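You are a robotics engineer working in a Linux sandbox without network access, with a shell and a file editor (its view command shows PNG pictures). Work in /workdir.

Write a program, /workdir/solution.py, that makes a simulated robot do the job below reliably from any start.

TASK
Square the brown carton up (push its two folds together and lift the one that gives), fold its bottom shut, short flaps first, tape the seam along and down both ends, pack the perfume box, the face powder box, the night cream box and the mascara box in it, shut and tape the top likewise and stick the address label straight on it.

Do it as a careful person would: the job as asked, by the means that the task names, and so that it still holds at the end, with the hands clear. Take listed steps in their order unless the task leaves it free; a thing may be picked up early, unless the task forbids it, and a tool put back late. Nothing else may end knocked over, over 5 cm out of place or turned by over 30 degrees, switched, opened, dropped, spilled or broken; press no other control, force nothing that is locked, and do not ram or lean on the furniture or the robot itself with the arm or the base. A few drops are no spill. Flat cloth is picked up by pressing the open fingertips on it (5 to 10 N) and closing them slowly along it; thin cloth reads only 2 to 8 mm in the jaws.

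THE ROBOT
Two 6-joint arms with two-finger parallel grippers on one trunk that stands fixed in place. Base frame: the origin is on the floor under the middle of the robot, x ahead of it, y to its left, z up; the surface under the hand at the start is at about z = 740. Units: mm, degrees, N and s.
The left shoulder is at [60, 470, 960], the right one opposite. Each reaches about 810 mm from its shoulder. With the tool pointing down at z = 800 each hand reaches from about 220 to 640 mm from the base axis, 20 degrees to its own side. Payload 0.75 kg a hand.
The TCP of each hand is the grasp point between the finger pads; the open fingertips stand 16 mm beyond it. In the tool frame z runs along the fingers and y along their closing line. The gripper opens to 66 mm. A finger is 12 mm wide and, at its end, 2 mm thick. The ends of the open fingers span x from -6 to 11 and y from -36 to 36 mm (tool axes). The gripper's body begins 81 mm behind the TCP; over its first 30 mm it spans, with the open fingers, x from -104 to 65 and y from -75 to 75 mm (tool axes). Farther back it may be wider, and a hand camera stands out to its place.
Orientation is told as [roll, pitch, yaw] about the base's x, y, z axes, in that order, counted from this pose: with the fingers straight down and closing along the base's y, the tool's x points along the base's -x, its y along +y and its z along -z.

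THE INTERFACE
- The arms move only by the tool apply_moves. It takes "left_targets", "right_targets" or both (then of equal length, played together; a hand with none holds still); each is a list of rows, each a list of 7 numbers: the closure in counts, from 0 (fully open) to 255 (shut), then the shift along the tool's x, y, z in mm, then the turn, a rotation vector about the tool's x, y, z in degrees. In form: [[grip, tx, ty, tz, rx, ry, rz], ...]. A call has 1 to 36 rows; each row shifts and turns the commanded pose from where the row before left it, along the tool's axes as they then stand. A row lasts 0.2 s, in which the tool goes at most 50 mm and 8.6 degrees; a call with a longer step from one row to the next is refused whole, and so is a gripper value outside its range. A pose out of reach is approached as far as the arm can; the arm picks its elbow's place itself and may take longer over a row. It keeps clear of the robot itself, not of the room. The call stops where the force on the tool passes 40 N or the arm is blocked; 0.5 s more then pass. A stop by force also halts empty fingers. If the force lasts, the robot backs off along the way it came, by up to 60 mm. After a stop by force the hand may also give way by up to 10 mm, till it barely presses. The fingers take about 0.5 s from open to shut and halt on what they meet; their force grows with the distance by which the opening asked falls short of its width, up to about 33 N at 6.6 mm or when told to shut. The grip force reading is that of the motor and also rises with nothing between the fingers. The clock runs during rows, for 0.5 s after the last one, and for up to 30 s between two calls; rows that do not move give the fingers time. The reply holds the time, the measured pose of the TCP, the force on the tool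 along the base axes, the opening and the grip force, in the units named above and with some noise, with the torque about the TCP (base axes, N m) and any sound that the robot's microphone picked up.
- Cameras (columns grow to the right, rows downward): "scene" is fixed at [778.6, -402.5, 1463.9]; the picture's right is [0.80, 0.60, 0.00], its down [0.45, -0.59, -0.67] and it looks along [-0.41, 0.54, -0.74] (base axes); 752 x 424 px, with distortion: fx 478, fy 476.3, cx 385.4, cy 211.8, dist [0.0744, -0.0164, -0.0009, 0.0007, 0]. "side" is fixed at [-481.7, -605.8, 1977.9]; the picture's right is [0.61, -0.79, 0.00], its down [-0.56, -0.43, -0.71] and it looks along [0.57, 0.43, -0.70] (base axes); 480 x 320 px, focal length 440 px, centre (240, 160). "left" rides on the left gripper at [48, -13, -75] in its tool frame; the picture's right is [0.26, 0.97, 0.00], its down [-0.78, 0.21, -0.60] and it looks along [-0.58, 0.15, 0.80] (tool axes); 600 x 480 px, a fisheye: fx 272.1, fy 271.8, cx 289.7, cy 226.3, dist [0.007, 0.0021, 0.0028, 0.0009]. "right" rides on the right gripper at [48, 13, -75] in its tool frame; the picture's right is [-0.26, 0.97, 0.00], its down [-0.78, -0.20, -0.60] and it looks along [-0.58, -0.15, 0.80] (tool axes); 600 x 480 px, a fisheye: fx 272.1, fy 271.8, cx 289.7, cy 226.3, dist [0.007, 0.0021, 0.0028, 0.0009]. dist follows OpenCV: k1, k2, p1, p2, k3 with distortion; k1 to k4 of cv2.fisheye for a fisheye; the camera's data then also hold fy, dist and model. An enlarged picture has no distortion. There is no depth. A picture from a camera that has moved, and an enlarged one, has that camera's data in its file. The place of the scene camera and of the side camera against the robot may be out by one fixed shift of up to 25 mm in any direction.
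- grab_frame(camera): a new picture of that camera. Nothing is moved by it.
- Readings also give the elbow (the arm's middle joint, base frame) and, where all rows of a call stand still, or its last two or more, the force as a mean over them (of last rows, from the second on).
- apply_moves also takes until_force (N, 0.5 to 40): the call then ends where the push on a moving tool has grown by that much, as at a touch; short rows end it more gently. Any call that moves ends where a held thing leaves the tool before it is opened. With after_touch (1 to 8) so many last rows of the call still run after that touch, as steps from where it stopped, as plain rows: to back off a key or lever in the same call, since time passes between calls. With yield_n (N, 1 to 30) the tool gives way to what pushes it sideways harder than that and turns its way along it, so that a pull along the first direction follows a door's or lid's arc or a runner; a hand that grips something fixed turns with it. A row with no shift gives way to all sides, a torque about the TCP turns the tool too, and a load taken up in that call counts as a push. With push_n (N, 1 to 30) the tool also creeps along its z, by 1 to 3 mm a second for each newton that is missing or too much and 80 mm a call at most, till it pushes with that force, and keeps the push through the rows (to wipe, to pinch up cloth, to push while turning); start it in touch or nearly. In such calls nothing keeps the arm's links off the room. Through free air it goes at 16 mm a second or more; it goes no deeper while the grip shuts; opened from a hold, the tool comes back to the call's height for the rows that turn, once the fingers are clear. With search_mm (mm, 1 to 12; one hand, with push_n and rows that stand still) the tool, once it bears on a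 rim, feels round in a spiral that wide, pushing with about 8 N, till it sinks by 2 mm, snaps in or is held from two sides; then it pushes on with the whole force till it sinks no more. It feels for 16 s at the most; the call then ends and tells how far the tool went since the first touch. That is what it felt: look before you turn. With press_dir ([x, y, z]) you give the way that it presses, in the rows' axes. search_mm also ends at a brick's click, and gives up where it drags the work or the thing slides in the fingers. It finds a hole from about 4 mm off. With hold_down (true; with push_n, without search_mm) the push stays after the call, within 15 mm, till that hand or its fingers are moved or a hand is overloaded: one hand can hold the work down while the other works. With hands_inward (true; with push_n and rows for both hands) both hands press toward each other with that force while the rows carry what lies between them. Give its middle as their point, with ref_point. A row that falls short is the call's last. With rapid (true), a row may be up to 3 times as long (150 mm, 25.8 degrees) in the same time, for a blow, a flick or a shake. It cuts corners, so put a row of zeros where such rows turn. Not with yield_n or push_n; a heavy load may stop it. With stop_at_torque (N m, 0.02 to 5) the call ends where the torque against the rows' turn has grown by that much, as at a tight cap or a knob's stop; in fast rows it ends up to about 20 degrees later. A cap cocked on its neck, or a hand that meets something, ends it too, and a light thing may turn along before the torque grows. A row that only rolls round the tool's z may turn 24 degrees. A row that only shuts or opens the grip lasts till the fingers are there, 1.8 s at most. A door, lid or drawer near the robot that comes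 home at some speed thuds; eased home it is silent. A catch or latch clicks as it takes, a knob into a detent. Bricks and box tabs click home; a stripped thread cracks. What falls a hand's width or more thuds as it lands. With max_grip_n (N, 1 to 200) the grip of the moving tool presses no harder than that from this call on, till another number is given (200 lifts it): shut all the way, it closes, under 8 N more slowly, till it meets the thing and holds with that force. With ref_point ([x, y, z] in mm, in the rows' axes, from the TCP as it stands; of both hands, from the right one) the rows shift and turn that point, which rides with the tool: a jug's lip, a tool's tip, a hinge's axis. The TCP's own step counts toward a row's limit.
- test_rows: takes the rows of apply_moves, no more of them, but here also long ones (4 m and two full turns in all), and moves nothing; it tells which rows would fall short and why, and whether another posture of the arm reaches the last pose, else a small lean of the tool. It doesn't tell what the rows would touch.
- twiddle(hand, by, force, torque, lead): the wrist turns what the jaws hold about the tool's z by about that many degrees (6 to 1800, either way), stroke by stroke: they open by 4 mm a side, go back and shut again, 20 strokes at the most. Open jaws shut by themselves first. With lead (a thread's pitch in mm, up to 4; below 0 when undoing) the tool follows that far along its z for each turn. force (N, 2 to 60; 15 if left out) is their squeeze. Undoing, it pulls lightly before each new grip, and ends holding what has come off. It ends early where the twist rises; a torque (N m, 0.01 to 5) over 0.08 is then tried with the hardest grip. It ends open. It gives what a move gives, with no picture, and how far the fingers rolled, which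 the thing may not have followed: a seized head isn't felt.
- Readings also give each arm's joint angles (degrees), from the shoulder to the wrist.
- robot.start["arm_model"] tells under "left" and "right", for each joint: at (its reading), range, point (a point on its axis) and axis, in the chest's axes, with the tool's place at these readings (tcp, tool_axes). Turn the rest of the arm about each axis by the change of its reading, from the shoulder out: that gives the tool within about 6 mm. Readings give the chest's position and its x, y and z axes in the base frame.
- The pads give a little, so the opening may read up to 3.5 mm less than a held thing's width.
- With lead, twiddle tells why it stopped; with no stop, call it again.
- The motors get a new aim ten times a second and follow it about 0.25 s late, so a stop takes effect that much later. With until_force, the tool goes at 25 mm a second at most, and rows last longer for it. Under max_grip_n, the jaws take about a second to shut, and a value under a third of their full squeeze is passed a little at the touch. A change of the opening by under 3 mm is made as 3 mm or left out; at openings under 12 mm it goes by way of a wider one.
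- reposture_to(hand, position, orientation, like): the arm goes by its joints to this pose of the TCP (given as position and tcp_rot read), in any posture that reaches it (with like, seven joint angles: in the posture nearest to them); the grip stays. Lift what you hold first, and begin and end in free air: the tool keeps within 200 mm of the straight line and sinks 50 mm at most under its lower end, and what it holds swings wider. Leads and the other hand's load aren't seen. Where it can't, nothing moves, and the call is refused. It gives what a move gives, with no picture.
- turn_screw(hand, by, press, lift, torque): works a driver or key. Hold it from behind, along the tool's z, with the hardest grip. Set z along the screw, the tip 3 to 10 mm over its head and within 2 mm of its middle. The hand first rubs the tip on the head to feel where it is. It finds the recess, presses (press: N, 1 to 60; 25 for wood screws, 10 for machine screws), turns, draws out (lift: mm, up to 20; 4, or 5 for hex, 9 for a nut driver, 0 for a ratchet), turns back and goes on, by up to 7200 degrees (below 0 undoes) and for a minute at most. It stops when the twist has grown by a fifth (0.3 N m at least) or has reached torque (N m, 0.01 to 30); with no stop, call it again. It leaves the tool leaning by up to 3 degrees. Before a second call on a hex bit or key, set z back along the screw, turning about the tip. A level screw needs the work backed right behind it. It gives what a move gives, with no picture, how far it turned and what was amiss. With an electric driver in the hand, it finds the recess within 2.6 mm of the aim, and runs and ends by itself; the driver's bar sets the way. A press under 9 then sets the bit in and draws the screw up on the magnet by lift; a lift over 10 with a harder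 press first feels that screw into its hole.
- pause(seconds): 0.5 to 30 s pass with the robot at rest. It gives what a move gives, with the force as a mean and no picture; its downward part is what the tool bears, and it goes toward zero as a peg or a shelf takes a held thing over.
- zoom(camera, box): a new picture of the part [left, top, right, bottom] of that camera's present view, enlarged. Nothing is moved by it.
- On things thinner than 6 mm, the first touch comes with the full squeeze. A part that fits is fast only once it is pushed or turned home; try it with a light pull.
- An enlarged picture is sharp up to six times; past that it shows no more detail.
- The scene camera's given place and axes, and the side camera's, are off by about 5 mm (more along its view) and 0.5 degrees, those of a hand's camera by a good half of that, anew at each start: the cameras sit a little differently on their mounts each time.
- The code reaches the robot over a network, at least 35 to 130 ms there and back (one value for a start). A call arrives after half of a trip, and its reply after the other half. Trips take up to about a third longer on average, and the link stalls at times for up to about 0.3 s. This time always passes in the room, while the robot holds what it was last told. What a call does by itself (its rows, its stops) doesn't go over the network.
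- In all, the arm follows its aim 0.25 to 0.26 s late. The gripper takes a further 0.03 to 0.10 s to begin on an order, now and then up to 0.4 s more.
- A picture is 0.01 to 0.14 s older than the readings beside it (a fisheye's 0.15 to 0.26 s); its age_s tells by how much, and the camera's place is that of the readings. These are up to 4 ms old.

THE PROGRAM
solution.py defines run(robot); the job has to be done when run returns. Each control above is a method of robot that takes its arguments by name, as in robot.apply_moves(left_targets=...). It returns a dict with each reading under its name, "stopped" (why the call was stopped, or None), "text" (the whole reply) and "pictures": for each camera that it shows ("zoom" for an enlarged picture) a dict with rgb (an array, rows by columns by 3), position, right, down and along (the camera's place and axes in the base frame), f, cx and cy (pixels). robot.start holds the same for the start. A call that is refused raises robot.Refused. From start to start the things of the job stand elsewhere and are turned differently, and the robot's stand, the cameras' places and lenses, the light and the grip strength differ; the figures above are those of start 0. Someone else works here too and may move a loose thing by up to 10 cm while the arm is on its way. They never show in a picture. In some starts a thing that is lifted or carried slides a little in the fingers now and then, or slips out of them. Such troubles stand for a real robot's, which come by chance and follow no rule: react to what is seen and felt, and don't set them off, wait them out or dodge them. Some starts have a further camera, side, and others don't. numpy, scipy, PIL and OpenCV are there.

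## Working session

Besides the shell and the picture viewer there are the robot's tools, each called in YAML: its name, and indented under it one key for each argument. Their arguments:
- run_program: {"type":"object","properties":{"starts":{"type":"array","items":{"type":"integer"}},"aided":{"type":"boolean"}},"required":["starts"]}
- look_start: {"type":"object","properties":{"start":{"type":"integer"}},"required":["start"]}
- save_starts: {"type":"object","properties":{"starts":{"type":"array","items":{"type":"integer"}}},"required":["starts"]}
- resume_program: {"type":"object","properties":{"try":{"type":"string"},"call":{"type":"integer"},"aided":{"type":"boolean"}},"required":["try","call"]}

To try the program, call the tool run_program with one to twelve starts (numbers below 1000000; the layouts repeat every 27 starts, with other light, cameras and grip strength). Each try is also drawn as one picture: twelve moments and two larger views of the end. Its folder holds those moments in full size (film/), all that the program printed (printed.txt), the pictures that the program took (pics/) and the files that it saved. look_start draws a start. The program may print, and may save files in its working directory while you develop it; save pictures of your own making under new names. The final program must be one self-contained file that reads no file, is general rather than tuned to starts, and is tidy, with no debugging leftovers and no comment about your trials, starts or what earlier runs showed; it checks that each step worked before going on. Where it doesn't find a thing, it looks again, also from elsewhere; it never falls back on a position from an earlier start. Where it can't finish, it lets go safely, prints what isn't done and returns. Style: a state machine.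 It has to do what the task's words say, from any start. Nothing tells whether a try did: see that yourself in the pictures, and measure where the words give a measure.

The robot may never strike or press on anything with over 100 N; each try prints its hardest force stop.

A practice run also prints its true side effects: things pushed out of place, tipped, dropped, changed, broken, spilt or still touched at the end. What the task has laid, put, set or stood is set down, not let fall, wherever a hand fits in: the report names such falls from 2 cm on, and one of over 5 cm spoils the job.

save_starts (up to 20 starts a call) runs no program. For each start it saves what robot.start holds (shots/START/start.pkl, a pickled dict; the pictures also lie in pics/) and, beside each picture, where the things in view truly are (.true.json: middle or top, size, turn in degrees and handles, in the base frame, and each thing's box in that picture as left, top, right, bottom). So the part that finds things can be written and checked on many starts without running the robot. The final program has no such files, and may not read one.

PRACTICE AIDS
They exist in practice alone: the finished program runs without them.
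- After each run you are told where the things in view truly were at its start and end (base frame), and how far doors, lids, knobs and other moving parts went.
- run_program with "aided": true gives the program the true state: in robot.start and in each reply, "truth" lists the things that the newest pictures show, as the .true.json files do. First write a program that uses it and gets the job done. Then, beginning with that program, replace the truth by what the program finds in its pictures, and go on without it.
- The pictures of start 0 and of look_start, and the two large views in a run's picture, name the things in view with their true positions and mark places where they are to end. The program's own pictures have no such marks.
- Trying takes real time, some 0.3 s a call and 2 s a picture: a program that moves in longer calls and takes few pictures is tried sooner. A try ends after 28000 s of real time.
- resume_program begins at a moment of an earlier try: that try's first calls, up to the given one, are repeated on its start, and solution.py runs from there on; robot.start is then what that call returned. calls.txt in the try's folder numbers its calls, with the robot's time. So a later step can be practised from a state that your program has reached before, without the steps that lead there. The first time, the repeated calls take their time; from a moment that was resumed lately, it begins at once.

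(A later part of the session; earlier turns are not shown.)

```bash
cd /workdir; sed -n 1,480p dev/p_6job.py
```

```text
# ---------------------------------------------------------------- the job

TRIES = 5      # of one state
BACK_TO = {"find_things": "survey", "clear": "search_box", "square": "drag", "hold_short_flaps": "fold_short_flaps",
           "trap_short_flaps": "fold_short_flaps", "fold_long_flaps": "press_left_flap", "shut_lid": "press_left_flap",
           "start_tape": "put_gun_back", "run_tape": "put_gun_back", "check_tape": "press_left_flap", "pack": "search_box",
           "lay_label": "take_label"}
"""Where the job is taken up again after a state has failed, if not at that state."""


class Job:
    """The state machine: each state does one step, checks it and names the next state."""

    def __init__(self, robot):
        self.rig = Rig(robot)
        self.left, self.right = self.rig.arms
        self.room = Room(self.rig)
        self.scout = Scout(self.rig, self.room)
        self.state = self.again = "survey"
        self.troubles, self.strokes = Counter(), 0
        self.holding, self.taken = dict.fromkeys(self.rig.arms), {}
        self.boxes, self.sought, self.piles = {}, None, Counter()
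        self.to_do = ["square the carton up", "shut and tape its bottom", *["pack the " + name for name in PACKING],
                      "shut and tape its top", "stick the label straight on it"]

    def advance(self):
        state = self.state
        try:
            self.state = getattr(self, state)()
        except (Trouble, self.rig.robot.Refused) as why:
            print("%s: %s" % (state, why))
            self.troubles[state] += 1
            if state != "back_off":
                self.again = BACK_TO.get(state, state) if self.troubles[state] < TRIES else "give_up"
            self.state = "back_off" if self.troubles["back_off"] + self.troubles["give_up"] < 2 * TRIES else "done"

    def tick(self, step):
        self.to_do = [other for other in self.to_do if other != step]
        self.troubles.clear()

    def back_off(self):
        """After a step that failed, put a box or the carton back and get the hands off the work, unless they are needed."""
        for arm in self.rig.arms:
            name, held = self.holding[arm], arm.grip == SHUT and arm.width > 0.8
            if name == "gun" and held:
                self.rig.move(arm, arm.pose.shifted(max(TABLE + 330 - arm.pose.p[2], 0) * EZ), step=15)
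            elif name in self.taken and held:
                self.put_back(arm)
            elif name not in ("lid", "label"):
                if name in self.boxes:
                    self.note_box(self.boxes[name].at(place_of(arm.pose)))
                elif name:
                    self.room.blocks[name] = self.taken[name][1]
                self.holding[arm], self.room.carried[arm], arm.load = None, np.zeros((0, 4)), NO_LOAD
                if arm.pose.p[2] < TABLE + 260:
                    if arm.grip > 200:
                        self.rig.set_grip({arm: opening(arm.width + 14)})
                    ways = [way for way in (arm.pose.back(35), arm.pose.back(35).shifted(40 * EZ)) if arm.slack(way) > 3]
                    self.rig.move(arm, arm.goal, *ways, step=15)
        return self.again

    def put_back(self, arm):
        """Set what the hand holds down where it was taken."""
        name = self.holding[arm]
        hand, thing = self.taken[name]
        self.room.enter(arm, [from_above(hand, 50)], None, tuple(self.room.blocks)[1:])
        self.rig.move(arm, hand, step=6)
        self.let_go(arm, arm.width + 14, hand.back(45))
        self.room.blocks[name] = thing

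    def give_up(self):
        """Put the gun back, let go of the lid and get both hands clear."""
        self.put_gun_back()
        self.holding[self.right] = None
        self.back_off()
        return "finish"

    def finish(self):
        self.scout.park(*self.rig.arms)
        return "done"

    def take_up(self, arm, name, hand, height):
        """Lift the thing that the hand has gripped at this pose."""
        thing = self.room.blocks.pop(name)
        self.holding[arm], self.taken[name] = name, (hand, thing)
        self.room.carried[arm] = placed(hand.inv(), thinned(balls_of(getattr(thing, "blocks", [thing])), 18))
        self.rig.move(arm, hand.shifted(height * EZ), step=15)

    def let_go(self, arm, width, *ways, step=15):
        self.rig.set_grip({arm: opening(width)})
        self.holding[arm], self.room.carried[arm] = None, np.zeros((0, 4))
        self.rig.move(arm, *ways, step=step)

    # ---- finding out where things are

    def survey(self):
        self.room.blocks.update(things=Block(Pose((700, 0, TABLE)), (1000, 3000, 200)),
                                poster=Block(Pose((880, 0, 900)), (400, 3000, 400)), wall=wall_beyond(620))
        round_carton, beside = self.scout.survey()
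        self.flat, shares = calibrate(self.rig.arms, round_carton)
        print("flat", self.flat, shares.min())  # DEV
        for arm in self.rig.arms:
            arm.q_goal = arm.q + arm.offset
            if sum(s.arm is arm and share > 0.6 for s, share in zip(round_carton, shares)) < 6:
                raise Trouble("the pictures of the flat carton do not agree")
        self.sights = round_carton + beside
        for s in self.sights:
            s.place()
        return "find_things"

    def find_things(self):
        sights, blocks = self.sights, self.room.blocks
        edge, end = table_ends(sights)
        area = vec(edge + 8, end - 1080), vec(520, 1070)

        def sure(name, found, least):
            print(name, getattr(found[0], "place", found[0]), round(found[1], 2))  # DEV
            if found[1] < least:
                raise Trouble("the %s is not to be seen" % name)
            return found[0]

        self.gun = self.gun_home = lying(sure("tape gun", find_gun(sights, area), 0.3), GUN_Z)
        self.label = sure("label", find_label(sights, area), 0.25)
        known = {"carton": flat_carton(lying(self.flat)), "gun": gun_blocks(self.gun), "feeder": feeder_blocks(self.label)}
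        for name in BOXES:
            self.boxes[name] = sure(name, Box(name).found(sights, sum(known.values(), []), area), 0.5)
            known[name] = [self.boxes[name]]
        del blocks["things"], blocks["poster"]
        blocks.update(clutter=Clutter(sights, sum(known.values(), []), edge, end), gun=Group(known["gun"]),
                      feeder=Group(known["feeder"]), wall=wall_beyond(end))
        self.plan = Plan(self.rig, self.room, edge, self.flat, self.gun)
        blocks.update(self.boxes, carton=Group(known["carton"]))
        self.sights = []
        return "clear"

    def note_box(self, box):
        self.boxes[box.name] = self.room.blocks[box.name] = box

    @property
    def lies_flat(self):
        return "square the carton up" in self.to_do

    def search_box(self):
        """Look for the box last handled, round where it was and then all over the table; it may have fallen on its side."""
        blocks, name = self.room.blocks, self.sought
        last, then = self.boxes[name].foot.p, "clear" if self.lies_flat else "pack"
        others = [box for box in self.boxes.values() if box.name != name] + blocks["gun"].blocks + blocks["feeder"].blocks
        levels = [(TABLE, others + blocks["carton"].blocks)] + [(ON_FLAT, others)] * self.lies_flat
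        blocks[name] = Block(Pose(last), (260, 260, 100))
        near = [last], (last[:2] - 170, vec(340, 340))
        all_over = [(x, y, TABLE) for y in (-220, 50, 300, 500) for x in (400, 560)], (vec(self.plan.edge, -400), vec(480, 1080))
        sights = [] if self.lies_flat else self.scout.look_round([self.left], self.carton.p, ((15, 110),))
        if sights and self.note_packed(name, *sights):
            return then
        for targets, area in (near, all_over):
            for target in targets:
                arm = self.left if target[1] > 30 else self.right
                sights += self.scout.look_round([arm], target, ((10, 150), (35, 100), (35, -150)), 280)
            finds = [Box(name, z=z, tipped=tipped).found(sights, taken, area) for z, taken in levels for tipped in (False, True)]
            print("   search", name, *["%s %.2f" % (b.place.round(), s) for b, s in finds])  # DEV
            finds = [(box, share) for box, share in finds if box.z == TABLE or blocks["carton"].distance(box.foot.p) < 10]
            box, share = max(finds, key=lambda find: find[1] - 0.05 * find[0].tipped)
            if share > 0.5:
                self.note_box(box)
                return then
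        raise Trouble("the %s is not to be seen" % name)

    def measure_carton(self, sights, shape, guess, spread):
        """Fit the carton's shape to the pictures, and keep clear of it from now on."""
        x, share, error = fit(sights, shape, guess, spread, "card", (16, 10, 6, 3))
        print("   carton", x, round(share, 2), error)  # DEV
        if share < 0.75:
            x, share, error = fit(sights, shape, search_carton(sights, shape, guess), spread, "card", (16, 10, 6, 3))
            print("   carton searched", x, round(share, 2), error)  # DEV
        if share < 0.6 or error[:3].max() > 3:
            raise Trouble("the carton is not as it should be")
        self.room.blocks["carton"] = Group(shape(x))
        return x

    # ---- handling the boxes

    def reach_box(self, arm, box, paths, grip):
        """Go to the beginning of the best of these paths at a box and measure that anew; returns the path's number and the box."""
        but = (box.name, "table", "carton") if self.lies_flat else (box.name, "table")
        rank = self.room.enter(arm, [[box.foot @ pose for pose in path] for path in paths], grip, but)
        seen, share = box.fitted([self.scout.shot(arm)])
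        print("   box", box.name, seen.place - box.place, round(share, 2))  # DEV
        if share < 0.45:
            raise Trouble("the %s is not where it was" % box.name)
        self.note_box(seen)
        return rank, seen

    def take_box(self, arm, box, grips):
        """Pick a box up with the best of these grips; returns that one's number."""
        rank, box = self.reach_box(arm, box, [head_on(grip, 90) for grip in grips], OPEN)
        hand = box.foot @ grips[rank]
        self.rig.settle({arm: hand.back(38)})
        self.rig.move(arm, hand, step=10)
        self.rig.set_grip({arm: SHUT}, 12)
        self.check_held(arm, box)
        self.take_up(arm, box.name, hand, 50)
        return rank

    @staticmethod
    def check_held(arm, box):
        if not -6 < arm.width - box.size[1] < 3:
            raise Trouble("the %s is not in the %s hand" % (box.name, arm.name))

    def set_box(self, arm, box, grip, height=45.0):
        """Set the held box down so that it is this one."""
        hand = box.foot @ grip
        self.room.enter(arm, [from_above(hand, height)], None)
        self.rig.settle({arm: hand.shifted(0.25 * height * EZ)}, 2.0)
        self.rig.move(arm, hand.shifted(-EZ), step=5)
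        self.check_held(arm, box)
        self.let_go(arm, box.size[1] + 14, hand.back(25), hand.back(25).shifted((height - 15) * EZ))
        self.note_box(box)
        self.troubles.clear()

    def relay_place(self, box, lean):
        """Where on the flat carton the right hand can set a box so that the left one reaches it."""
        places = [place_of(lying(self.flat) @ lying((x, y, 0), 0)) * (1, 1, 0) + (0, 0, 90) for x in (-70, 0, 70) for y in range(-125, 126, 25)]
        return max((box.at(place, ON_FLAT) for place in places),
                   key=lambda b: min(self.right.slack(b.foot @ box_grip(b, lean)), self.left.slack(b.foot @ box_grip(b, 30, 180))))

    def turn_box(self, arm, box, paths):
        """Push a box round that lies too far off, or too near something, to be gripped as it is."""
        rank, box = self.reach_box(arm, box, paths, SHUT)
        self.pushed = [b for p, b in Plan.tried if p is paths[rank]][0]; print("   pushed to", self.pushed.place)  # DEV
        above, *hands = [box.foot @ pose for pose in paths[rank]]
        self.rig.settle({arm: above.shifted(-20 * EZ)})
        self.rig.move(arm, *hands, step=6)

    def fetch(self, box):
        """Take a box one step toward a place where it can wait: turn it, hand it over or set it there; returns the next state."""
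        left, right, self.sought = self.left, self.right, box.name
        room = {arm: self.plan.grip_room(arm, box) for arm in (left, right)}
        arm = left if room[left] > min(room[right], 6) else right
        if room[arm] < 0:
            arm = left if box.place[1] > 0 else right
        self.scout.park(right if arm is left else left)
        pushes = self.plan.pushes(arm, box) if room[arm] < 0 else []
        if pushes:
            self.count_stroke("the %s does not turn" % box.name)
            self.turn_box(arm, box, pushes)
            return "search_box"
        facing = bearing(arm, box.place) - box.place[2]
        ways = list(product(BOX_LEANS, sorted(box.turns, key=lambda turn: abs(wrap(turn - facing)))))
        if arm is right:
            ways = [way for way in ways if arm.slack(self.relay_place(box, way[0]).foot @ box_grip(box, way[0])) > 15]
        lean, _ = ways[self.take_box(arm, box, [box_grip(box, *way) for way in ways])]
        grip = box_grip(box, lean)
        self.set_box(arm, self.plan.waiting_place(box, grip) if arm is left else self.relay_place(box, lean), grip)
        return self.state

    def count_stroke(self, or_else):
        """Keep a step that is repeated till it has worked from going on for ever."""
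        self.strokes += 1
        if self.strokes % 14 == 0:
            raise Trouble(or_else)

    def clear(self):
        """Move the boxes that are in the way or out of the left hand's reach."""
        for box in sorted(self.boxes.values(), key=lambda box: (-box.z, -box.place[1])):
            if box.z > TABLE or min(self.plan.waiting_room(box)) < 3:
                return self.fetch(box)
        self.strokes = 0
        return "drag"

    # ---- squaring the carton up

    def drag(self):
        """Slide the flat carton to where there is room to square it."""
        sights = self.scout.look_round(self.rig.arms, (*self.flat[:2], TABLE), [(25, 110)], 320)
        place = max((find_flat(s) for s in sights), key=lambda found: found[2])[0]
        self.flat = self.measure_carton(sights, lambda x: flat_carton(lying(x)), turn_to_slit(sights, place), (10, 10, 5))
        stops = self.plan.drag_stops(self.flat)
        self.count_stroke("the flat carton does not follow the fingers")
        if np.abs((stops[-1] - stops[0]) * (1, 1, 3)).max() < 3 + self.strokes:
            self.strokes = 0
            return "square"
        self.stroke(self.flat, next((stop for stop in stops[1:] if np.abs((stop - self.flat) * (1, 1, 3)).max() > 18), stops[-1]))
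        return "drag"

    def stroke(self, start, end):
        """Press two fingertips on the flat carton and move it; a single one can only shift it."""
        rig, tracks = self.rig, {}
        offsets = {arm: drag_offset(arm, start, end) for arm in rig.arms}
        slack = {arm: min(map(arm.slack, dragging(arm, start, end, offsets[arm], 13))) for arm in rig.arms}
        if min(slack.values()) < 10:
            offsets, end = {max(slack, key=slack.get): np.zeros(3)}, vec(*self.plan.square[:2], start[2])
        for arm, offset in offsets.items():
            options = [dragging(arm, start, end, offset, lean) for lean in (13, 3)]
            tracks[arm] = options[self.room.enter(arm, [from_above(t[0], 40) + t[1:] for t in options], SHUT)]
        rig.move_all({arm: [track[0].shifted(4 * EZ)] for arm, track in tracks.items()}, 12)
        rig.play({arm: track[:1] * 3 + track[1:] + track[-1:] for arm, track in tracks.items()},
                 pushes={arm: [(-newtons * EZ, TIP) for newtons in (2, 4, 5)]
                         + [(5 * (unit(b.p - a.p) - EZ), TIP) for a, b in zip(track, track[1:])]
                         for arm, track in tracks.items()})
        print("   stroke", start, end, *[(arm.pose.p - track[-1].p, arm.force) for arm, track in tracks.items()])  # DEV
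        self.flat, self.room.blocks["carton"] = end, Group(flat_carton(lying(end)))
        rig.move_all({arm: [track[-1].shifted(d * EZ) for d in (4, 40)] for arm, track in tracks.items()}, 15)

    def square(self):
        """Push the carton's folds together and lift the right one, till its walls have been past square."""
        rig, frame, left, right = self.rig, lying(self.flat), self.left, self.right
        tips = dict(zip(rig.arms, FOLD_TIPS))
        harder = 1.3 if self.troubles["square"] else 1.0

        def hands(key=SQUARING[0], **where):
            return {arm: frame @ pose for arm, pose in zip(rig.arms, squaring(key, **where))}

        def tips_at(axis):
            return vec([(frame.inv() @ arm.pose @ tips[arm])[axis] for arm in rig.arms])

        def press(keys, least=0.0, **where):
            forces = {left: [(0, -max(harder * key[1], least), -3) for key in keys],
                      right: [(0, harder * key[1], -key[2]) for key in keys]}
            rig.play({arm: [hands(key, **where)[arm] for key in keys] for arm in rig.arms},
                     pushes={arm: [(frame.R @ force, tips[arm]) for force in forces[arm]] for arm in rig.arms})

        slack, outside = (2, 0, *SQUARING[0][2:]), hands(folds=(177, -176))
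        for arm, width in ((left, 0), (right, FOLD_JAWS)):
            self.room.enter(arm, [from_above(outside[arm]) + [hands(key)[arm] for key in SQUARING]], opening(width))
        rig.settle({arm: pose.shifted(14 * EZ) for arm, pose in outside.items()}, 1.5)
        rig.play({arm: sample(arm.goal, [pose] * 3, 4) for arm, pose in outside.items()},
                 pushes={arm: (-6 * EZ, tips[arm]) for arm in rig.arms})
        where = dict(rests=tips_at(2), folds=tips_at(1)[1] + vec(342, 0))
        if np.any(where["rests"] > (8, 13)):
            raise Trouble("a finger has landed on the carton")
        for newtons in (3, 5, 7, 9, 11, 13):
            rig.move(left, hands(**where)[left], step=2, push=(frame.R @ (0, -newtons, -3), CORNER))
            if np.ptp(tips_at(1)) < 345:
                break
        press(stepped([slack, SQUARING[0]], 8), newtons + 1, **where)
        print("   met", newtons, where, tips_at(1), tips_at(2))  # DEV
        if np.ptp(tips_at(1)) < 330:
            raise Trouble("a finger has slipped off its fold")
        where["folds"] = tips_at(1)
        press(stepped(SQUARING[:3], 6) + SQUARING[2:3], **where)
        print("   16", np.hypot(np.ptp(tips_at(1)), np.ptp(tips_at(2))) - np.ptp(where["folds"]), tips_at(2))  # DEV
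        press(stepped(SQUARING[2:4], 6) + SQUARING[3:4], **where)
        closer = np.ptp(where["folds"]) - np.hypot(np.ptp(tips_at(1)), np.ptp(tips_at(2)))
        print("   closer", closer, tips_at(2))  # DEV
        if not 5 < closer < 24:
            press(stepped([SQUARING[3], SQUARING[0], slack], 8), **where)
            raise Trouble("the carton did not give")
        press(stepped(SQUARING[3:], 5) + SQUARING[-1:], **where)
        print("   top", tips_at(1), tips_at(2))  # DEV
        self.overbend(frame, where["folds"][0])
        return "stand_up"

    def overbend(self, frame, fold):
        """Let the left hand take the carton over from above and press it far past square, so that it springs back to it."""
        rig, left, right = self.rig, self.left, self.right

        def press(keys):
            rig.play({left: [frame @ overbending(key, fold) for key in keys]},
                     pushes={left: [(frame.R @ (0, along, -down), TIP) for _, along, down, _ in keys]})

        rig.move(left, *[frame @ pose for pose in round_the_top(fold)], step=15)
        press(stepped([(104, 0, 0, 25), (104, 0, 0, 0), OVERBENDING[0]], 4))
        rig.move(right, right.goal.back(15), right.goal.back(60), step=10)
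        tell("R off")  # DEV
        press(stepped(OVERBENDING[:4], 5))
        print("   over", frame.inv() @ left.pose @ vec(10, 0, 16))  # DEV
        press(stepped(OVERBENDING[3:], 5))
        self.room.blocks["carton"] = Group(flat_carton(frame, 86))

    def stand_up(self):
        """Take the carton by its upper bottom flap and stand it on its top flaps."""
        rig, right = self.rig, self.right
        sights = self.scout.look_round(rig.arms, lying(self.flat) @ vec(0, 70, 70), [(30, 110), (50, 170, 30)], 320)
        x = self.measure_carton(sights, lambda x: carton_blocks(lying_middle(lying(x), x[3]), x[3], (x[4], 0, 0, 0)),
                                (*self.flat, 85, 0), (12, 12, 6, 15, 3))
        self.flat, shear = x[:3], x[3]
        if shear < 20:
            self.count_stroke("the carton springs back flat")
            return "drag"
        if shear < 70:
            raise Trouble("the carton has not stayed square")
        middle, grip = lying_middle(lying(x), shear), held_wall(shear) @ lifting_grip(x[4])
        hand = middle @ grip
        before = hand.shifted(45 * middle.R[:, 2])
        self.room.enter(right, [from_above(before, 50) + [hand, hand.shifted(130 * EZ)]], opening(36), ("carton", "table", "deck"))
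        rig.settle({right: before})
        rig.move(right, hand, step=10)
        rig.set_grip({right: SHUT})
        self.check_flap(right)
        self.take_up(right, "carton", hand, 130)
        self.carton = lying(self.plan.station, TABLE + ON_FLAPS)
        stood = self.carton @ grip
        self.room.enter(right, [from_above(stood, 90)], None)
        self.check_flap(right)
        tell('hanging')  # DEV
        rig.move(right, stood, step=8)
        self.let_go(right, 24, stood.shifted(50 * EZ))
        self.room.blocks["carton"] = Group(carton_blocks(self.carton))
        self.stance, self.shear, self.flaps = Pose(ON_FLAPS * EZ), shear, np.zeros(4)
        self.tick("square the carton up")
        return "crease_flaps"

    @staticmethod
    def check_flap(arm):
        print("   flap", arm.width)  # DEV
        if not 0.8 < arm.width < 7:
            raise Trouble("the flap is not in the %s hand" % arm.name)

    # ---- shutting the carton

    @property
    def turned(self):
        """Whether the carton has been turned over, so that its top flaps are the open ones."""
        return self.stance.p[2] < ON_FLAPS

    def see_carton(self, arms, views=((30, 110), (55, 170, 30)), down=()):
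        """Measure where the carton is and how its flaps stand, some of which should be down; returns the pictures."""
        down = np.isin(ALL_FLAPS, down)
        sights = self.scout.look_round(arms, self.carton @ (30 * EZ), views, 330)
        x = self.measure_carton(sights, lambda x: carton_blocks(lying(x) @ self.stance, x[3], x[4:], [90 * self.turned] * 4),
                                (*place_of(self.carton @ self.stance.inv()), self.shear, *np.where(down, 90, self.flaps)),
                                (10, 10, 5, 3, *np.where(down, 3, 12)))
        self.carton, self.shear, self.flaps = lying(x) @ self.stance, x[3], np.where(down, self.flaps, x[4:])
        check_carton(self)  # DEV
        if np.any(x[4:][down] < 80):
            raise Trouble("the flaps are not down")
        return sights

    def press(self, rows):
        """Play rows of a pose and a push of the fingertips, both in the carton's frame."""
        self.rig.play({arm: [self.carton @ pose for pose, _ in steps] for arm, steps in rows.items()},
                      pushes={arm: [(self.carton.R @ force, TIP) for _, force in steps] for arm, steps in rows.items()})

    def enter(self, arm, poses, grip):
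        """Go to the first of these poses of the carton's frame, so that the arm can follow them all."""
        self.room.enter(arm, [[self.carton @ pose for pose in poses]], grip)

    def enter_any(self, arm, path, choices, grip):
        """The same for the path of the first choice that suits the arm; returns that choice."""
        return choices[self.room.enter(arm, [[self.carton @ pose for pose in path(choice)] for choice in choices], grip)]

    def move(self, arm, *poses, **options):
        self.rig.move(arm, *[self.carton @ pose for pose in poses], **options)

    def push_flap(self, arm, hand, which, start, end, newtons):
        """Push a flap on, with as much force as it takes, while the other hand's grip bears the sideways push; returns the force."""
        holder = self.right if arm is self.left else self.left
        angles = [*np.linspace(start, end, int(abs(end - start) / 9) + 2), end]
        for leg in zip(angles, angles[1:]):
            tips = [self.carton @ hand(angle) for angle in np.linspace(*leg, 3)[1:]]
            way = self.carton.R @ into_flap(which, leg[1], 1.0)
            self.rig.play({arm: tips, holder: [holder.goal]},
                          pushes={arm: (newtons * way, TIP), holder: (newtons * way * (-1, -1, 0), holder.goal.inv() @ tips[-1] @ TIP)})
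            behind = arm.goal @ TIP - arm.pose @ TIP + (holder.pose.p - holder.goal.p) * (1, 1, 0)
            print(" %d:%.1f(%d,%d)" % (leg[1], newtons, (arm.goal @ TIP - arm.pose @ TIP) @ way, (holder.pose.p - holder.goal.p) @ way), end="")  # DEV
            newtons = np.clip(newtons + behind @ way / 6, -14, 14)
        return newtons

    @staticmethod
    def check_arrived(or_else, *arms):
        if any(arm.pose.gap(arm.goal)[0] > 14 for arm in arms):
            raise Trouble(or_else)

    def note_flaps(self, *angles):
        self.flaps = vec(angles)
        self.room.blocks["carton"] = Group(carton_blocks(self.carton, self.shear, angles, [90 * self.turned] * 4))

    def crease_flaps(self):
        """Bend each short flap between the fingers; a push on them as they are would shear the carton flat."""
        rig, left = self.rig, self.left
        self.see_carton(rig.arms)
        for which in (NEAR, FAR):
            if self.flaps[which] > SPRUNG - 5:
                continue
            angles = np.r_[np.linspace(self.flaps[which], CREASED, 9), np.linspace(CREASED, SPRUNG, 4)]
            grips = [creasing(which, angle, self.shear) for angle in angles]
            self.enter(left, [grips[0].back(55), *grips, grips[-1].back(55)], opening(40))
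            self.move(left, grips[0], step=10)
```

```bash
cd /workdir; sed -n 480,941p dev/p_6job.py
```

```text
            self.move(left, grips[0], step=10)
            rig.set_grip({left: SHUT})
            self.check_flap(left)
            self.carton = lying(self.plan.station, self.carton.p[2]) @ Pose(6 * EX * (not self.turned))      # folding draws the empty one back
            self.move(left, grips[0], step=5, turn=2)
            self.press({left: [(grip, -2 * EZ) for grip in grips]})
            report(self, "creased")  # DEV
            self.let_go(left, 26, self.carton @ grips[-1].back(55))
            self.note_flaps(*np.where(np.arange(4) == which, SPRUNG, self.flaps))
        return "fold_short_flaps"

    def fold_short_flaps(self):
        """Fold both short flaps at once."""
        rig, left, right = self.rig, self.left, self.right
        self.see_carton(rig.arms)
        self.carton, self.shear = self.carton @ Pose(R=rot((self.shear - 90) / 2 * EZ)), 90.0
        hands = {left: (FAR, on_far_flap, OPEN), right: (NEAR, on_near_flap, SHUT)}
        keys = {}
        for arm, (which, hand, grip) in hands.items():
            start = self.flaps[which]
            self.enter(arm, from_above(hand(start, 22), 45) + [hand(a) for a in (start, 50, 105)], grip)
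            self.move(arm, hand(start, 22), step=15)
            keys[arm] = [(start, 8, 0), (start, 0, 0), *[(max(a, start), 0, n) for a, n in FOLDING]]
        rig.settle({arm: self.carton @ hand(self.flaps[which], 8) for arm, (which, hand, _) in hands.items()}, 1.5)
        self.press({arm: [(hand(angle, off), into_flap(which, angle, newtons)) for angle, off, newtons in stepped(keys[arm], 4)]
                    for arm, (which, hand, _) in hands.items()})
        report(self, "short")  # DEV
        self.flaps[[FAR, NEAR]] = HALF_OPEN
        return "hold_short_flaps"

    def hold_short_flaps(self):
        """Slide the left hand along till it has a finger on each short flap, which frees the right one."""
        left, right, back = self.left, self.right, 0.0
        holding = [(on_near_flap(100), vec(1, 0, -3.5))]

        def overlaps():
            edges = flap_edges(self.scout.shot(left), Pose(left.pose @ TIP, self.carton.R))
            print("   edges", edges)  # DEV
            return 35 - edges * (-1, 1)

        for _ in range(5):
            ahead = np.clip(np.nan_to_num(overlaps()[1] - 5), -20, 20)
            if abs(ahead) < 1.5:
                break
            self.press({left: [(on_far_flap(88, 0, back + t * ahead), -vec(np.sign(ahead), 0, 1)) for t in np.linspace(0, 1, 8)], right: holding})
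            back += ahead
        self.press({left: [(on_far_flap(92, 0, back), -down * EZ) for down in (1, 2, 3, 4)]})
        self.move(right, on_near_flap(92, 12), on_near_flap(92, 12).back(70), step=12)
        report(self, "R off")  # DEV
        if not np.all(np.abs(overlaps() - 5) < 9):
            raise Trouble("a short flap has come up")
        self.carton = self.carton.shifted(self.carton.R @ ((13 - back) * EX))
        self.see_carton([right], down=(FAR, NEAR))
        return "trap_short_flaps"

    def trap_short_flaps(self):
        """Fold the right flap far enough to keep the short ones down."""
        rig, left, right = self.rig, self.left, self.right
        start = self.flaps[RIGHT]

        def path(lean):
            return head_on(flap_grip(RIGHT, start, lean=lean), 65) + [flap_grip(RIGHT, angle, lean=lean) for angle in (38, TRAPPING)]

        self.lean = self.enter_any(right, path, (60, 55, 50, 45, 65, 70), opening(30))
        self.move(right, path(self.lean)[1], step=10)
        rig.set_grip({right: SHUT})
        self.check_flap(right)
        self.bend_right_flap(start, TRAPPING)
        report(self, "right 65")  # DEV
        self.check_flap(right)
        rig.move(left, left.goal.shifted(15 * EZ), left.goal.shifted(95 * EZ), step=12)
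        self.note_flaps(AJAR, 88, self.flaps[LEFT], 88)
        return "fold_long_flaps"

    def bend_right_flap(self, start, end):
        self.move(self.right, *[flap_grip(RIGHT, angle, lean=self.lean) for angle in np.linspace(start, end, 8)], turn=3)

    def reach_left_flap(self):
        """Bring the left hand up to the left flap; returns that flap's angle."""
        start = self.flaps[LEFT]
        self.enter(self.left, from_above(on_left_flap(start, 30), 45) + [on_left_flap(a) for a in (start, 50, 90)], SHUT)
        self.move(self.left, on_left_flap(start, 30), step=15)
        self.move(self.left, on_left_flap(start), step=5)
        return start

    def fold_long_flaps(self):
        """Fold the left flap down, while the right hand steadies the carton by the right one and makes way with it."""
        left, right = self.left, self.right
        start = self.reach_left_flap()
        newtons = self.push_flap(left, on_left_flap, LEFT, start, max(start, 30), 2.0 if self.turned else 5.0)
        report(self, "left")  # DEV
        self.check_arrived("the left flap does not give", left)
        self.bend_right_flap(TRAPPING, 38)
        self.push_flap(left, on_left_flap, LEFT, max(start, 30), 80, newtons)
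        self.press({left: [(on_left_flap(angle), -7 * EZ) for angle in (83, 87, 90)], right: [(self.carton.inv() @ right.goal, 0 * EZ)]})
        report(self, "left")  # DEV
        self.check_arrived("the left flap does not go down", left)
        self.flaps[LEFT] = HALF_OPEN
        self.carton = self.carton.shifted((right.pose.p - right.goal.p) * (1, 1, 0))
        self.let_go(right, 18, right.goal.back(70))
        report(self, "R out")  # DEV
        self.note_flaps(AJAR, 90, HALF_OPEN, 90)
        return "shut_lid"

    def press_left_flap(self):
        """Press the left flap down again, after the long flaps have been let go without tape on them."""
        self.see_carton(self.rig.arms, down=(FAR, NEAR))
        if self.flaps[LEFT] < 25:
            self.flaps[RIGHT] = AJAR
            return "trap_short_flaps"
        keys = stepped([(self.reach_left_flap(), 0), (90, 2), (90, 7)], 6)
        self.press({self.left: [(on_left_flap(angle), -newtons * EZ) for angle, newtons in keys]})
        return "shut_lid"

    def shut_lid(self):
        """Push the right flap down and hold both long flaps with the right hand."""
        rig, left, right = self.rig, self.left, self.right
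        along = self.enter_any(right, lambda x: [straddling(22, x).back(30)] + [straddling(a, x) for a in (22, 45, 70, 90)], (50, 35, 20), OPEN)
        self.move(right, straddling(22, along), step=12)
        keys = stepped([(22, 0), (45, 1), (70, 6), (90, 14), (90, 14)], 5)
        self.press({right: [(straddling(angle, along), -newtons * EZ) for angle, newtons in keys]})
        self.flaps[RIGHT] = max(self.flaps[RIGHT], HALF_OPEN)
        self.check_arrived("the flaps do not go down", right)
        rig.move(left, left.goal.back(20), left.goal.back(70), step=15)
        report(self, "held")  # DEV
        self.see_carton([left], ((30, 110), (55, 170, 30), (45, 60, -30)), ALL_FLAPS)
        self.holding[right] = "lid"
        return "take_gun"

    # ---- taping

    def note_gun(self, pose):
        self.gun, self.room.blocks["gun"] = pose, Group(gun_blocks(pose))

    def take_gun(self):
        """Grip the tape gun as it lies, roll it upright and see how it sits in the fingers."""
        rig, left = self.rig, self.left
        for _ in range(3):
            hands = [gun @ GUN_GRIP for gun in gun_rising(self.gun, self.plan.slide(self.gun)) + [gun_aloft(self.gun)]]
            self.room.enter(left, [from_above(hands[0], 110) + hands[1:]], opening(58), ("gun", "table", "clutter"))
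            place, share, _ = fit_gun([self.scout.shot(left)], place_of(self.gun))
            print("   gun", place - place_of(self.gun), round(share, 2))  # DEV
            if share > 0.5:
                break
            self.search_gun()
        else:
            raise Trouble("the tape gun does not stay in sight")
        self.note_gun(lying(place, GUN_Z))
        hands = [gun @ GUN_GRIP for gun in gun_rising(self.gun, self.plan.slide(self.gun)) + [gun_aloft(self.gun)]]
        rig.settle({left: hands[0].shifted(52 * EZ)})
        rig.move(left, hands[0], step=10)
        for force in (12, 200):
            rig.set_grip({left: SHUT}, force)
        self.check_gun()
        self.take_up(left, "gun", hands[0], 0)
        rig.play({left: hands[1:16]})
        left.load = GUN_LOAD
        rig.move(left, *hands[16:], step=18, turn=5)
        self.slip = np.zeros(6)
        self.see_gun()
        return "start_tape"

    def search_gun(self):
        sights = self.scout.look_round([self.left], self.gun @ vec(90, 0, 0), ((10, 150), (30, 100), (25, -150)), 330)
        place, share = find_gun(sights, (self.gun.p[:2] - 150, vec(450, 350)))
        if share < 0.3:
            raise Trouble("the tape gun is not to be seen")
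        self.gun_home = lying(place, GUN_Z)
        self.note_gun(self.gun_home)

    def has_gun(self):
        return 17 < self.left.width < 34

    def check_gun(self):
        if not self.has_gun():
            raise Trouble("the tape gun is not in the hand")

    @property
    def gun_grip(self):
        """The hand's pose on the gun; making up for all of its cocking would pry the fingers open."""
        return slipped(np.r_[self.slip[:5], np.clip(self.slip[5], -4, 4)])

    def see_gun(self):
        """Measure how the gun sits in the fingers."""
        self.check_gun()
        sight, hand, best = self.scout.shot(self.left), self.left.pose, (0.5, self.slip)
        for turn, shift in product((0, -8, 8, -16, 16), (0, 4, -4)):
            x, share, _ = fit([sight], lambda x: gun_reds(hand @ slipped(x).inv()), self.slip * (1, 0, 1, 0, 1, 1) + (0, 0, shift, 0, turn, 0),
                              (3, 0.7, 3, 1.2, 6, 4), "reddish", (10, 6, 3, 2), 4.0, "not reddish")
            if share > best[0]:
                best = share, x
            if share > 0.82:
                break
        self.slip = best[1]; self.share = best[0]

    def roll(self, *keys, step=5.0, axes=EY):
        """Take the gun's roller through these keys, steering it along these axes; returns where it has got to."""
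        left = self.left
        for *place, along, up in keys:
            gun = gun_at(*place, self.swing).shifted(self.steering)
            self.move(left, gun @ self.gun_grip, step=step, turn=3,
                      push=(self.carton.R @ (along * cross(gun.R[:, 2], EZ) + up * EZ), self.gun_grip.inv() @ ROLLER))
            self.see_gun()
            reached, meant = (self.carton.inv() @ hand @ slipped(self.slip).inv() @ ROLLER for hand in (left.pose, left.goal))
            self.steering += 0.6 * axes * (np.clip(meant - reached, -13, 13) - self.steering)
            gunrep(self, vec(*place, along, up).round())  # DEV
        return reached

    def start_tape(self):
        """Lay the tape up the near end and onto the lid; it rips off the roll as it is laid, and snaps where a strip ends."""
        rig, left, right = self.rig, self.left, self.right
        paths = {swing: [self.carton @ gun_at(*key, swing) @ self.gun_grip for key in TAPING] for swing in (2, 5, 8)}
        self.swing = next((swing for swing, path in paths.items() if left.courses(path)), max(paths))
        self.room.enter(left, [paths[self.swing]], None, ("carton", "table", "clutter"))
        rig.move(right, right.goal, push=(-14 * EZ, TIP))
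        self.see_gun()
        self.steering = np.zeros(3)
        self.move(left, gun_at(*TAPING[1], self.swing) @ self.gun_grip, step=12)
        rig.settle({left: left.goal}, 1.5)
        self.roll(*AGAINST_THE_END)
        rig.heard.clear()
        self.roll(*UP_THE_END)
        caught = rig.heard["rip"]
        self.roll(*ONTO_THE_LID)
        if not caught or rig.heard["snap"] and self.troubles["start_tape"] < 2:
            raise Trouble("the tape has not caught")
        return "run_tape"

    def run_tape(self):
        """With the right hand beside the seam, lay the tape along it and down the far end, and cut it."""
        rig, left, right = self.rig, self.left, self.right
        self.holding[right] = None
        rig.move(right, right.goal.shifted(15 * EZ), step=5)
        self.move(right, beside_seam().shifted(15 * EZ), beside_seam().shifted(10 * EZ), step=15)
        self.press({right: [(beside_seam().shifted(up * EZ), -newtons * EZ) for up, newtons in stepped([(10, 0), (0, 0), (0, 18)], 3)]})
        higher = np.clip(self.roll(*ALONG_THE_SEAM[:-1], step=7, axes=EX + EY)[2] - TOP, -8, 5)      # than the lid was thought to be
        self.roll(ALONG_THE_SEAM[-1], step=7)
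        self.steering[[0, 2]] = 0, higher
        self.roll(*OVER_THE_EDGE, step=4)
        for depth in range(18, 70, 7):
            if self.roll((ENDS, LID - depth, *OVER_THE_EDGE[-1][2:]), step=3)[2] < LID + higher - LEG + 5:
                break
        self.steering[2] += max(LEG - 6 - depth, 0)
        self.roll(*CUTTING)
        self.move(left, gun_at(ENDS + 40, LID + 60, 60) @ self.gun_grip, step=15)
        print("   heard", rig.heard)  # DEV
        rig.move(right, right.goal.shifted(20 * EZ), right.goal.shifted(20 * EZ).back(60), step=12)
        return "put_gun_back"

    def put_gun_back(self):
        """Roll the gun down onto its side where it was found."""
        rig, left, gun = self.rig, self.left, self.gun_home
        then = "take_gun" if self.holding[self.right] else "check_tape"
        if self.holding[left] != "gun":
            return then
        self.see_gun()
        guns = [gun_aloft(gun)] + gun_rising(gun, self.plan.slide(gun))[::-1]
        paths = [[off_the_table(pose @ self.gun_grip.toward(GUN_GRIP, share)) for pose in guns] for share in (0, 0.5, 1)]
        hands = paths[self.room.enter(left, paths, None, ("table", "clutter"))]
        rig.move(left, hands[1].shifted(10 * EZ), *hands[2:8], step=18, turn=5)
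        left.load = NO_LOAD
        rig.play({left: hands[8:]})
        self.let_go(left, 50, hands[-1].shifted(80 * EZ))
        self.note_gun(gun)
        return then

    def check_tape(self):
        """See whether the tape runs all the way; if not, the seam is taped again."""
        sights = self.see_carton(self.rig.arms, down=ALL_FLAPS)
        sights += self.scout.look_round([self.left], self.carton @ vec(LENGTH / 2, 0, 20), ((50, 50, 150),), 200)
        near_end, seam, far_end = np.split(tape_shown(sights, self.carton, LEG - 10), (4, -4))
        if seam.any():
            self.flaps[:] = 90
        if near_end.all() and seam.all() and far_end.all():
            self.tick("shut and tape its " + ("top" if self.turned else "bottom"))
        elif self.troubles["check_tape"] < 2 or not seam.any():
            raise Trouble("the tape does not run all the way")
        return "take_label" if self.turned else "tip_over"

    # ---- turning the carton over and packing it

    def tip_over(self):
        """Take the carton between both hands and lay it on its far end."""
        rig = self.rig
        self.see_carton(rig.arms, ((30, 110),))
        start = place_of(self.carton)
        frames = [lying(start + share * (self.plan.turning - start)) @ tipping(share) for share in np.linspace(0, 1, 33)]
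        along = next((x for x in (-57, -48, -39) if self.left.entries([frames[0] @ tongs(self.left, 35, x)])), -30)
        for arm in rig.arms:
            self.room.enter(arm, [[frames[0] @ tongs(arm, 22, along), *[frame @ tongs(arm, 0, along) for frame in frames[::4]]]], opening(48))
        rig.settle({arm: frames[0] @ tongs(arm, 8, along) for arm in rig.arms}, 1.5)

        def carry(steps):
            rig.play({arm: [frame @ tongs(arm, off, along) for frame, off, _ in steps] for arm in rig.arms},
                     pushes={arm: [(-arm.side * newtons * frame.R[:, 1], TIP) for frame, _, newtons in steps] for arm in rig.arms})

        carry([(frames[0], *key) for key in stepped([(8, 0), (0, 0), (0, 12)], 4)])
        print("   tongs", [frames[0].inv() @ arm.pose @ TIP for arm in rig.arms])  # DEV
        if abs(np.linalg.norm(self.left.pose @ TIP - self.right.pose @ TIP) - WIDTH - 2 * CARD) > 12:
            raise Trouble("the carton is not between the hands")
        carry([(frame, 0, 12) for frame in frames + frames[-1:]])
        print("   tongs", [frames[-1].inv() @ arm.pose @ TIP for arm in rig.arms])  # DEV
        carry([(frames[-1], *key) for key in stepped([(0, 12), (0, 0), (22, 0)], 4)])
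        self.stance = righting(0)
        self.carton = lying(self.plan.turning) @ self.stance
        self.note_flaps(0, 0, 0, 0)
        return "set_upright"

    def set_upright(self):
        """Take the carton by a top flap and stand it on its bottom."""
        rig, left = self.rig, self.left
        self.see_carton(rig.arms, ((30, 110), (45, 170, 30)))
        start, grip = place_of(self.carton @ self.stance.inv()), righting_grip(self.flaps[LEFT])
        hands = [lying(start + share * (self.plan.station - start)) @ righting(share) @ grip for share in np.linspace(0, 1, 33)]
        self.room.enter(left, [[hands[0].back(50), *hands[::4]]], opening(40))
        rig.move(left, hands[0], step=10)
        rig.set_grip({left: SHUT})
        self.check_flap(left)
        rig.play({left: hands})
        self.check_flap(left)
        self.stance = Pose(ON_BOTTOM * EZ)
        self.carton = lying(self.plan.station) @ self.stance
        self.move(left, grip, push=(-2 * EZ, TIP))
        report(self, "upright")  # DEV
        self.note_flaps(*self.flaps)
        self.spread_flaps()
        return "pack"

    def spread_flaps(self):
        """Bend both long flaps outward, to make room for the hand; the left hand has hold of the left one."""
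        left, right, start = self.left, self.right, self.flaps[RIGHT]
        self.enter(right, from_above(spreading(start, 18), 55) + [spreading(angle) for angle in (start, WIDE, SPREAD)], SHUT)
        self.move(right, spreading(start, 18), step=12)
        self.move(right, spreading(start), step=4)
        self.push_flap(right, spreading, RIGHT, start, SPREAD, -5.0)
        report(self, "right out")  # DEV
        self.press({left: [(righting_grip(angle), -2 * EZ) for angle in np.linspace(self.flaps[LEFT], SPREAD - 10, 18)]})
        report(self, "left out")  # DEV
        easing = np.linspace(0, 1, 10)
        self.press({left: [(righting_grip(angle), 0 * EZ) for angle in SPREAD + easing * (WIDE - SPREAD)],
                    right: [(spreading(SPREAD + t * (WIDE - SPREAD), 12 * t), 0 * EZ) for t in easing]})
        self.move(right, spreading(WIDE, 12).shifted(50 * EZ), step=12)
        self.let_go(left, 30, self.carton @ righting_grip(WIDE).back(70))
        self.note_flaps(WIDE, 0, WIDE, 0)

    def pack(self):
        """Put the next box into the carton."""
        name = self.sought = next((name for name in PACKING if name in self.boxes), None)
        if name is None:
            return "crease_flaps"
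        box, along = self.boxes[name], PACKING[name][0]
        if not self.piles:
            self.see_carton(self.rig.arms)
        if self.plan.packing_room(box) < -3:
            self.count_stroke("there is no room to take the " + name)
            return self.fetch(box)
        foot = self.carton @ Pose((along, 0, FLOOR + max(self.piles[along], 17 - box.size[2] / 2)))
        self.take_box(self.left, box, [packing_grip(box, turn) for turn in box.turns])
        self.set_box(self.left, box.at(place_of(foot), foot.p[2]), packing_grip(box), self.carton.p[2] + 135 - foot.p[2])
        if not self.note_packed(name, self.scout.shot(self.left)):
            raise Trouble("the %s is not in the carton" % name)
        return "pack"

    def note_packed(self, name, sight):
        """Whether the picture shows this box inside the carton; if so, it is ticked off."""
        box, inside = self.boxes[name], self.carton @ level((-85, -55), (170, 110), 4.0, 0)
        shown = sight.shows(box.colour, inside) * (sight.pick(sight.hidden, sight.project(inside)) == 0)
        print("   inside", name, round(16 * shown.sum() / box.size[0] / box.size[1], 2))  # DEV
        if 4.0 ** 2 * shown.sum() < 0.5 * box.size[0] * box.size[1]:
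            return False
        self.piles[PACKING[name][0]] += box.size[2]
        del self.boxes[name], self.room.blocks[name]
        self.tick("pack the " + name)
        return True

    # ---- the label

    def see_label(self):
        """Measure where the label hangs off its feeder, which may have been moved."""
        middle = vec(*self.label[:2], LABEL_Z)
        sights = self.scout.look_round([self.right], middle, ((15, 150), (30, 100)), 230)
        place, share, _ = fit_label(sights, self.label)
        print("   label", place - self.label, round(share, 2))  # DEV
        if share < 0.4:
            sights += self.scout.look_round([self.right], middle, ((10, 150), (35, 100), (35, -150), (35, 40)), 300)
            place, share = find_label(sights, (middle[:2] - 170, vec(340, 340)))
        if share < 0.25:
            raise Trouble("the label is not to be seen")
        self.label = place
        self.room.blocks["feeder"] = Group(feeder_blocks(place))

    def take_label(self):
        """Pinch the edge of the label that stands off the feeder, and peel it up."""
        rig, right = self.rig, self.right
        if self.holding[right]:
            return "lay_label"
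        self.see_label()
        label = lying(self.label, LABEL_Z)
        ways = [(lean, *way) for way in product((0, 20, -20), (1, -1)) for lean in (18, 26)
                if right.courses([self.carton @ LABEL_PLACE @ hand for hand in labelling(*way)])]
        paths = [[*head_on(label @ label_grip(*way), 50), label @ label_grip(*way, 45)] for way in ways]
        rank = self.room.enter(right, paths, opening(24), ("feeder",))
        self.label_way, (_, hand, lifted) = ways[rank][1:], paths[rank]
        rig.settle({right: hand.back(25)})
        rig.move(right, hand, step=6)
        rig.set_grip({right: SHUT})
        rig.move(right, hand.shifted(10 * EZ), step=3)
        rig.move(right, lifted, step=6)
        self.holding[right], self.room.carried[right] = "label", placed(hand.inv(), balls_of([Block(label, LABEL)]))
        return "lay_label"

    def lay_label(self):
        """Lay the label's far edge on the lid, press it on with the left hand and slide the right one out."""
        rig, left, right = self.rig, self.left, self.right
        high, over, down, out = labelling(*self.label_way)
        self.enter(right, [LABEL_PLACE @ hand for hand in (high, over, down, out)], None)
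        rig.settle({right: self.carton @ LABEL_PLACE @ over})
        held = right.pose @ label_grip(0, *self.label_way).inv()
        sights = self.scout.look_round([left], held.p, ((20, 60), (25, 120)), 220)
        x, share, _ = fit(sights, lambda x: [Block(held @ lying(x, 0), LABEL)], (0, 0, 0), (4, 4, 10), "white", (12, 6, 3), 3.0, "not white")
        print("   label in hand", x, round(share, 2))  # DEV
        if share < 0.3:
            self.holding[right] = None
            raise Trouble("the label is not in the hand")
        place = LABEL_PLACE @ lying(x, 0).inv()
        rig.settle({right: self.carton @ place @ over})
        self.move(right, place @ down, step=3)
        self.enter(left, [on_label(-10, height) for height in (60, 0)], opening(36))
        self.dab(-10)
        self.let_go(right, 6, self.carton @ place @ out, step=4)
        return "press_label"

    def dab(self, along):
        """Press the label on with both left fingertips."""
        left = self.left
        self.rig.move(left, left.goal.shifted(max(self.carton.p[2] + LID + 28 - left.goal.p[2], 0) * EZ), step=5)
        self.rig.settle({left: self.carton @ on_label(along, 12)}, 1.5)
        self.press({left: [(on_label(along, height), -newtons * EZ) for height, newtons in stepped([(12, 0), (0, 0), (0, 10)], 4)]})

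    def press_label(self):
        for along in (2, 14):
            self.dab(along)
        self.move(self.left, on_label(along, 50), step=10)
        return "check_label"

    def check_label(self):
        goal = self.carton @ LABEL_PLACE
        self.scout.park(self.right)
        sights = self.scout.look_round([self.left], goal.p, ((15, 60), (20, 130)), 220)
        place, share, _ = fit_label(sights, place_of(goal), goal.p[2], (14, 7, 3))
        print("   label on lid", place - place_of(goal), round(share, 2)); labelrep(self, "end")  # DEV
        if share < 0.6 or abs(place[2] - place_of(goal)[2]) > 5:
            raise Trouble("the label does not lie straight on the lid")
        self.tick("stick the label straight on it")
        return "finish"


def run(robot):
    job = Job(robot)
    while job.state != "done":
        job.advance()
    print("Not done: " + "; ".join(job.to_do) if job.to_do else "The carton is packed, taped and labelled.")
```

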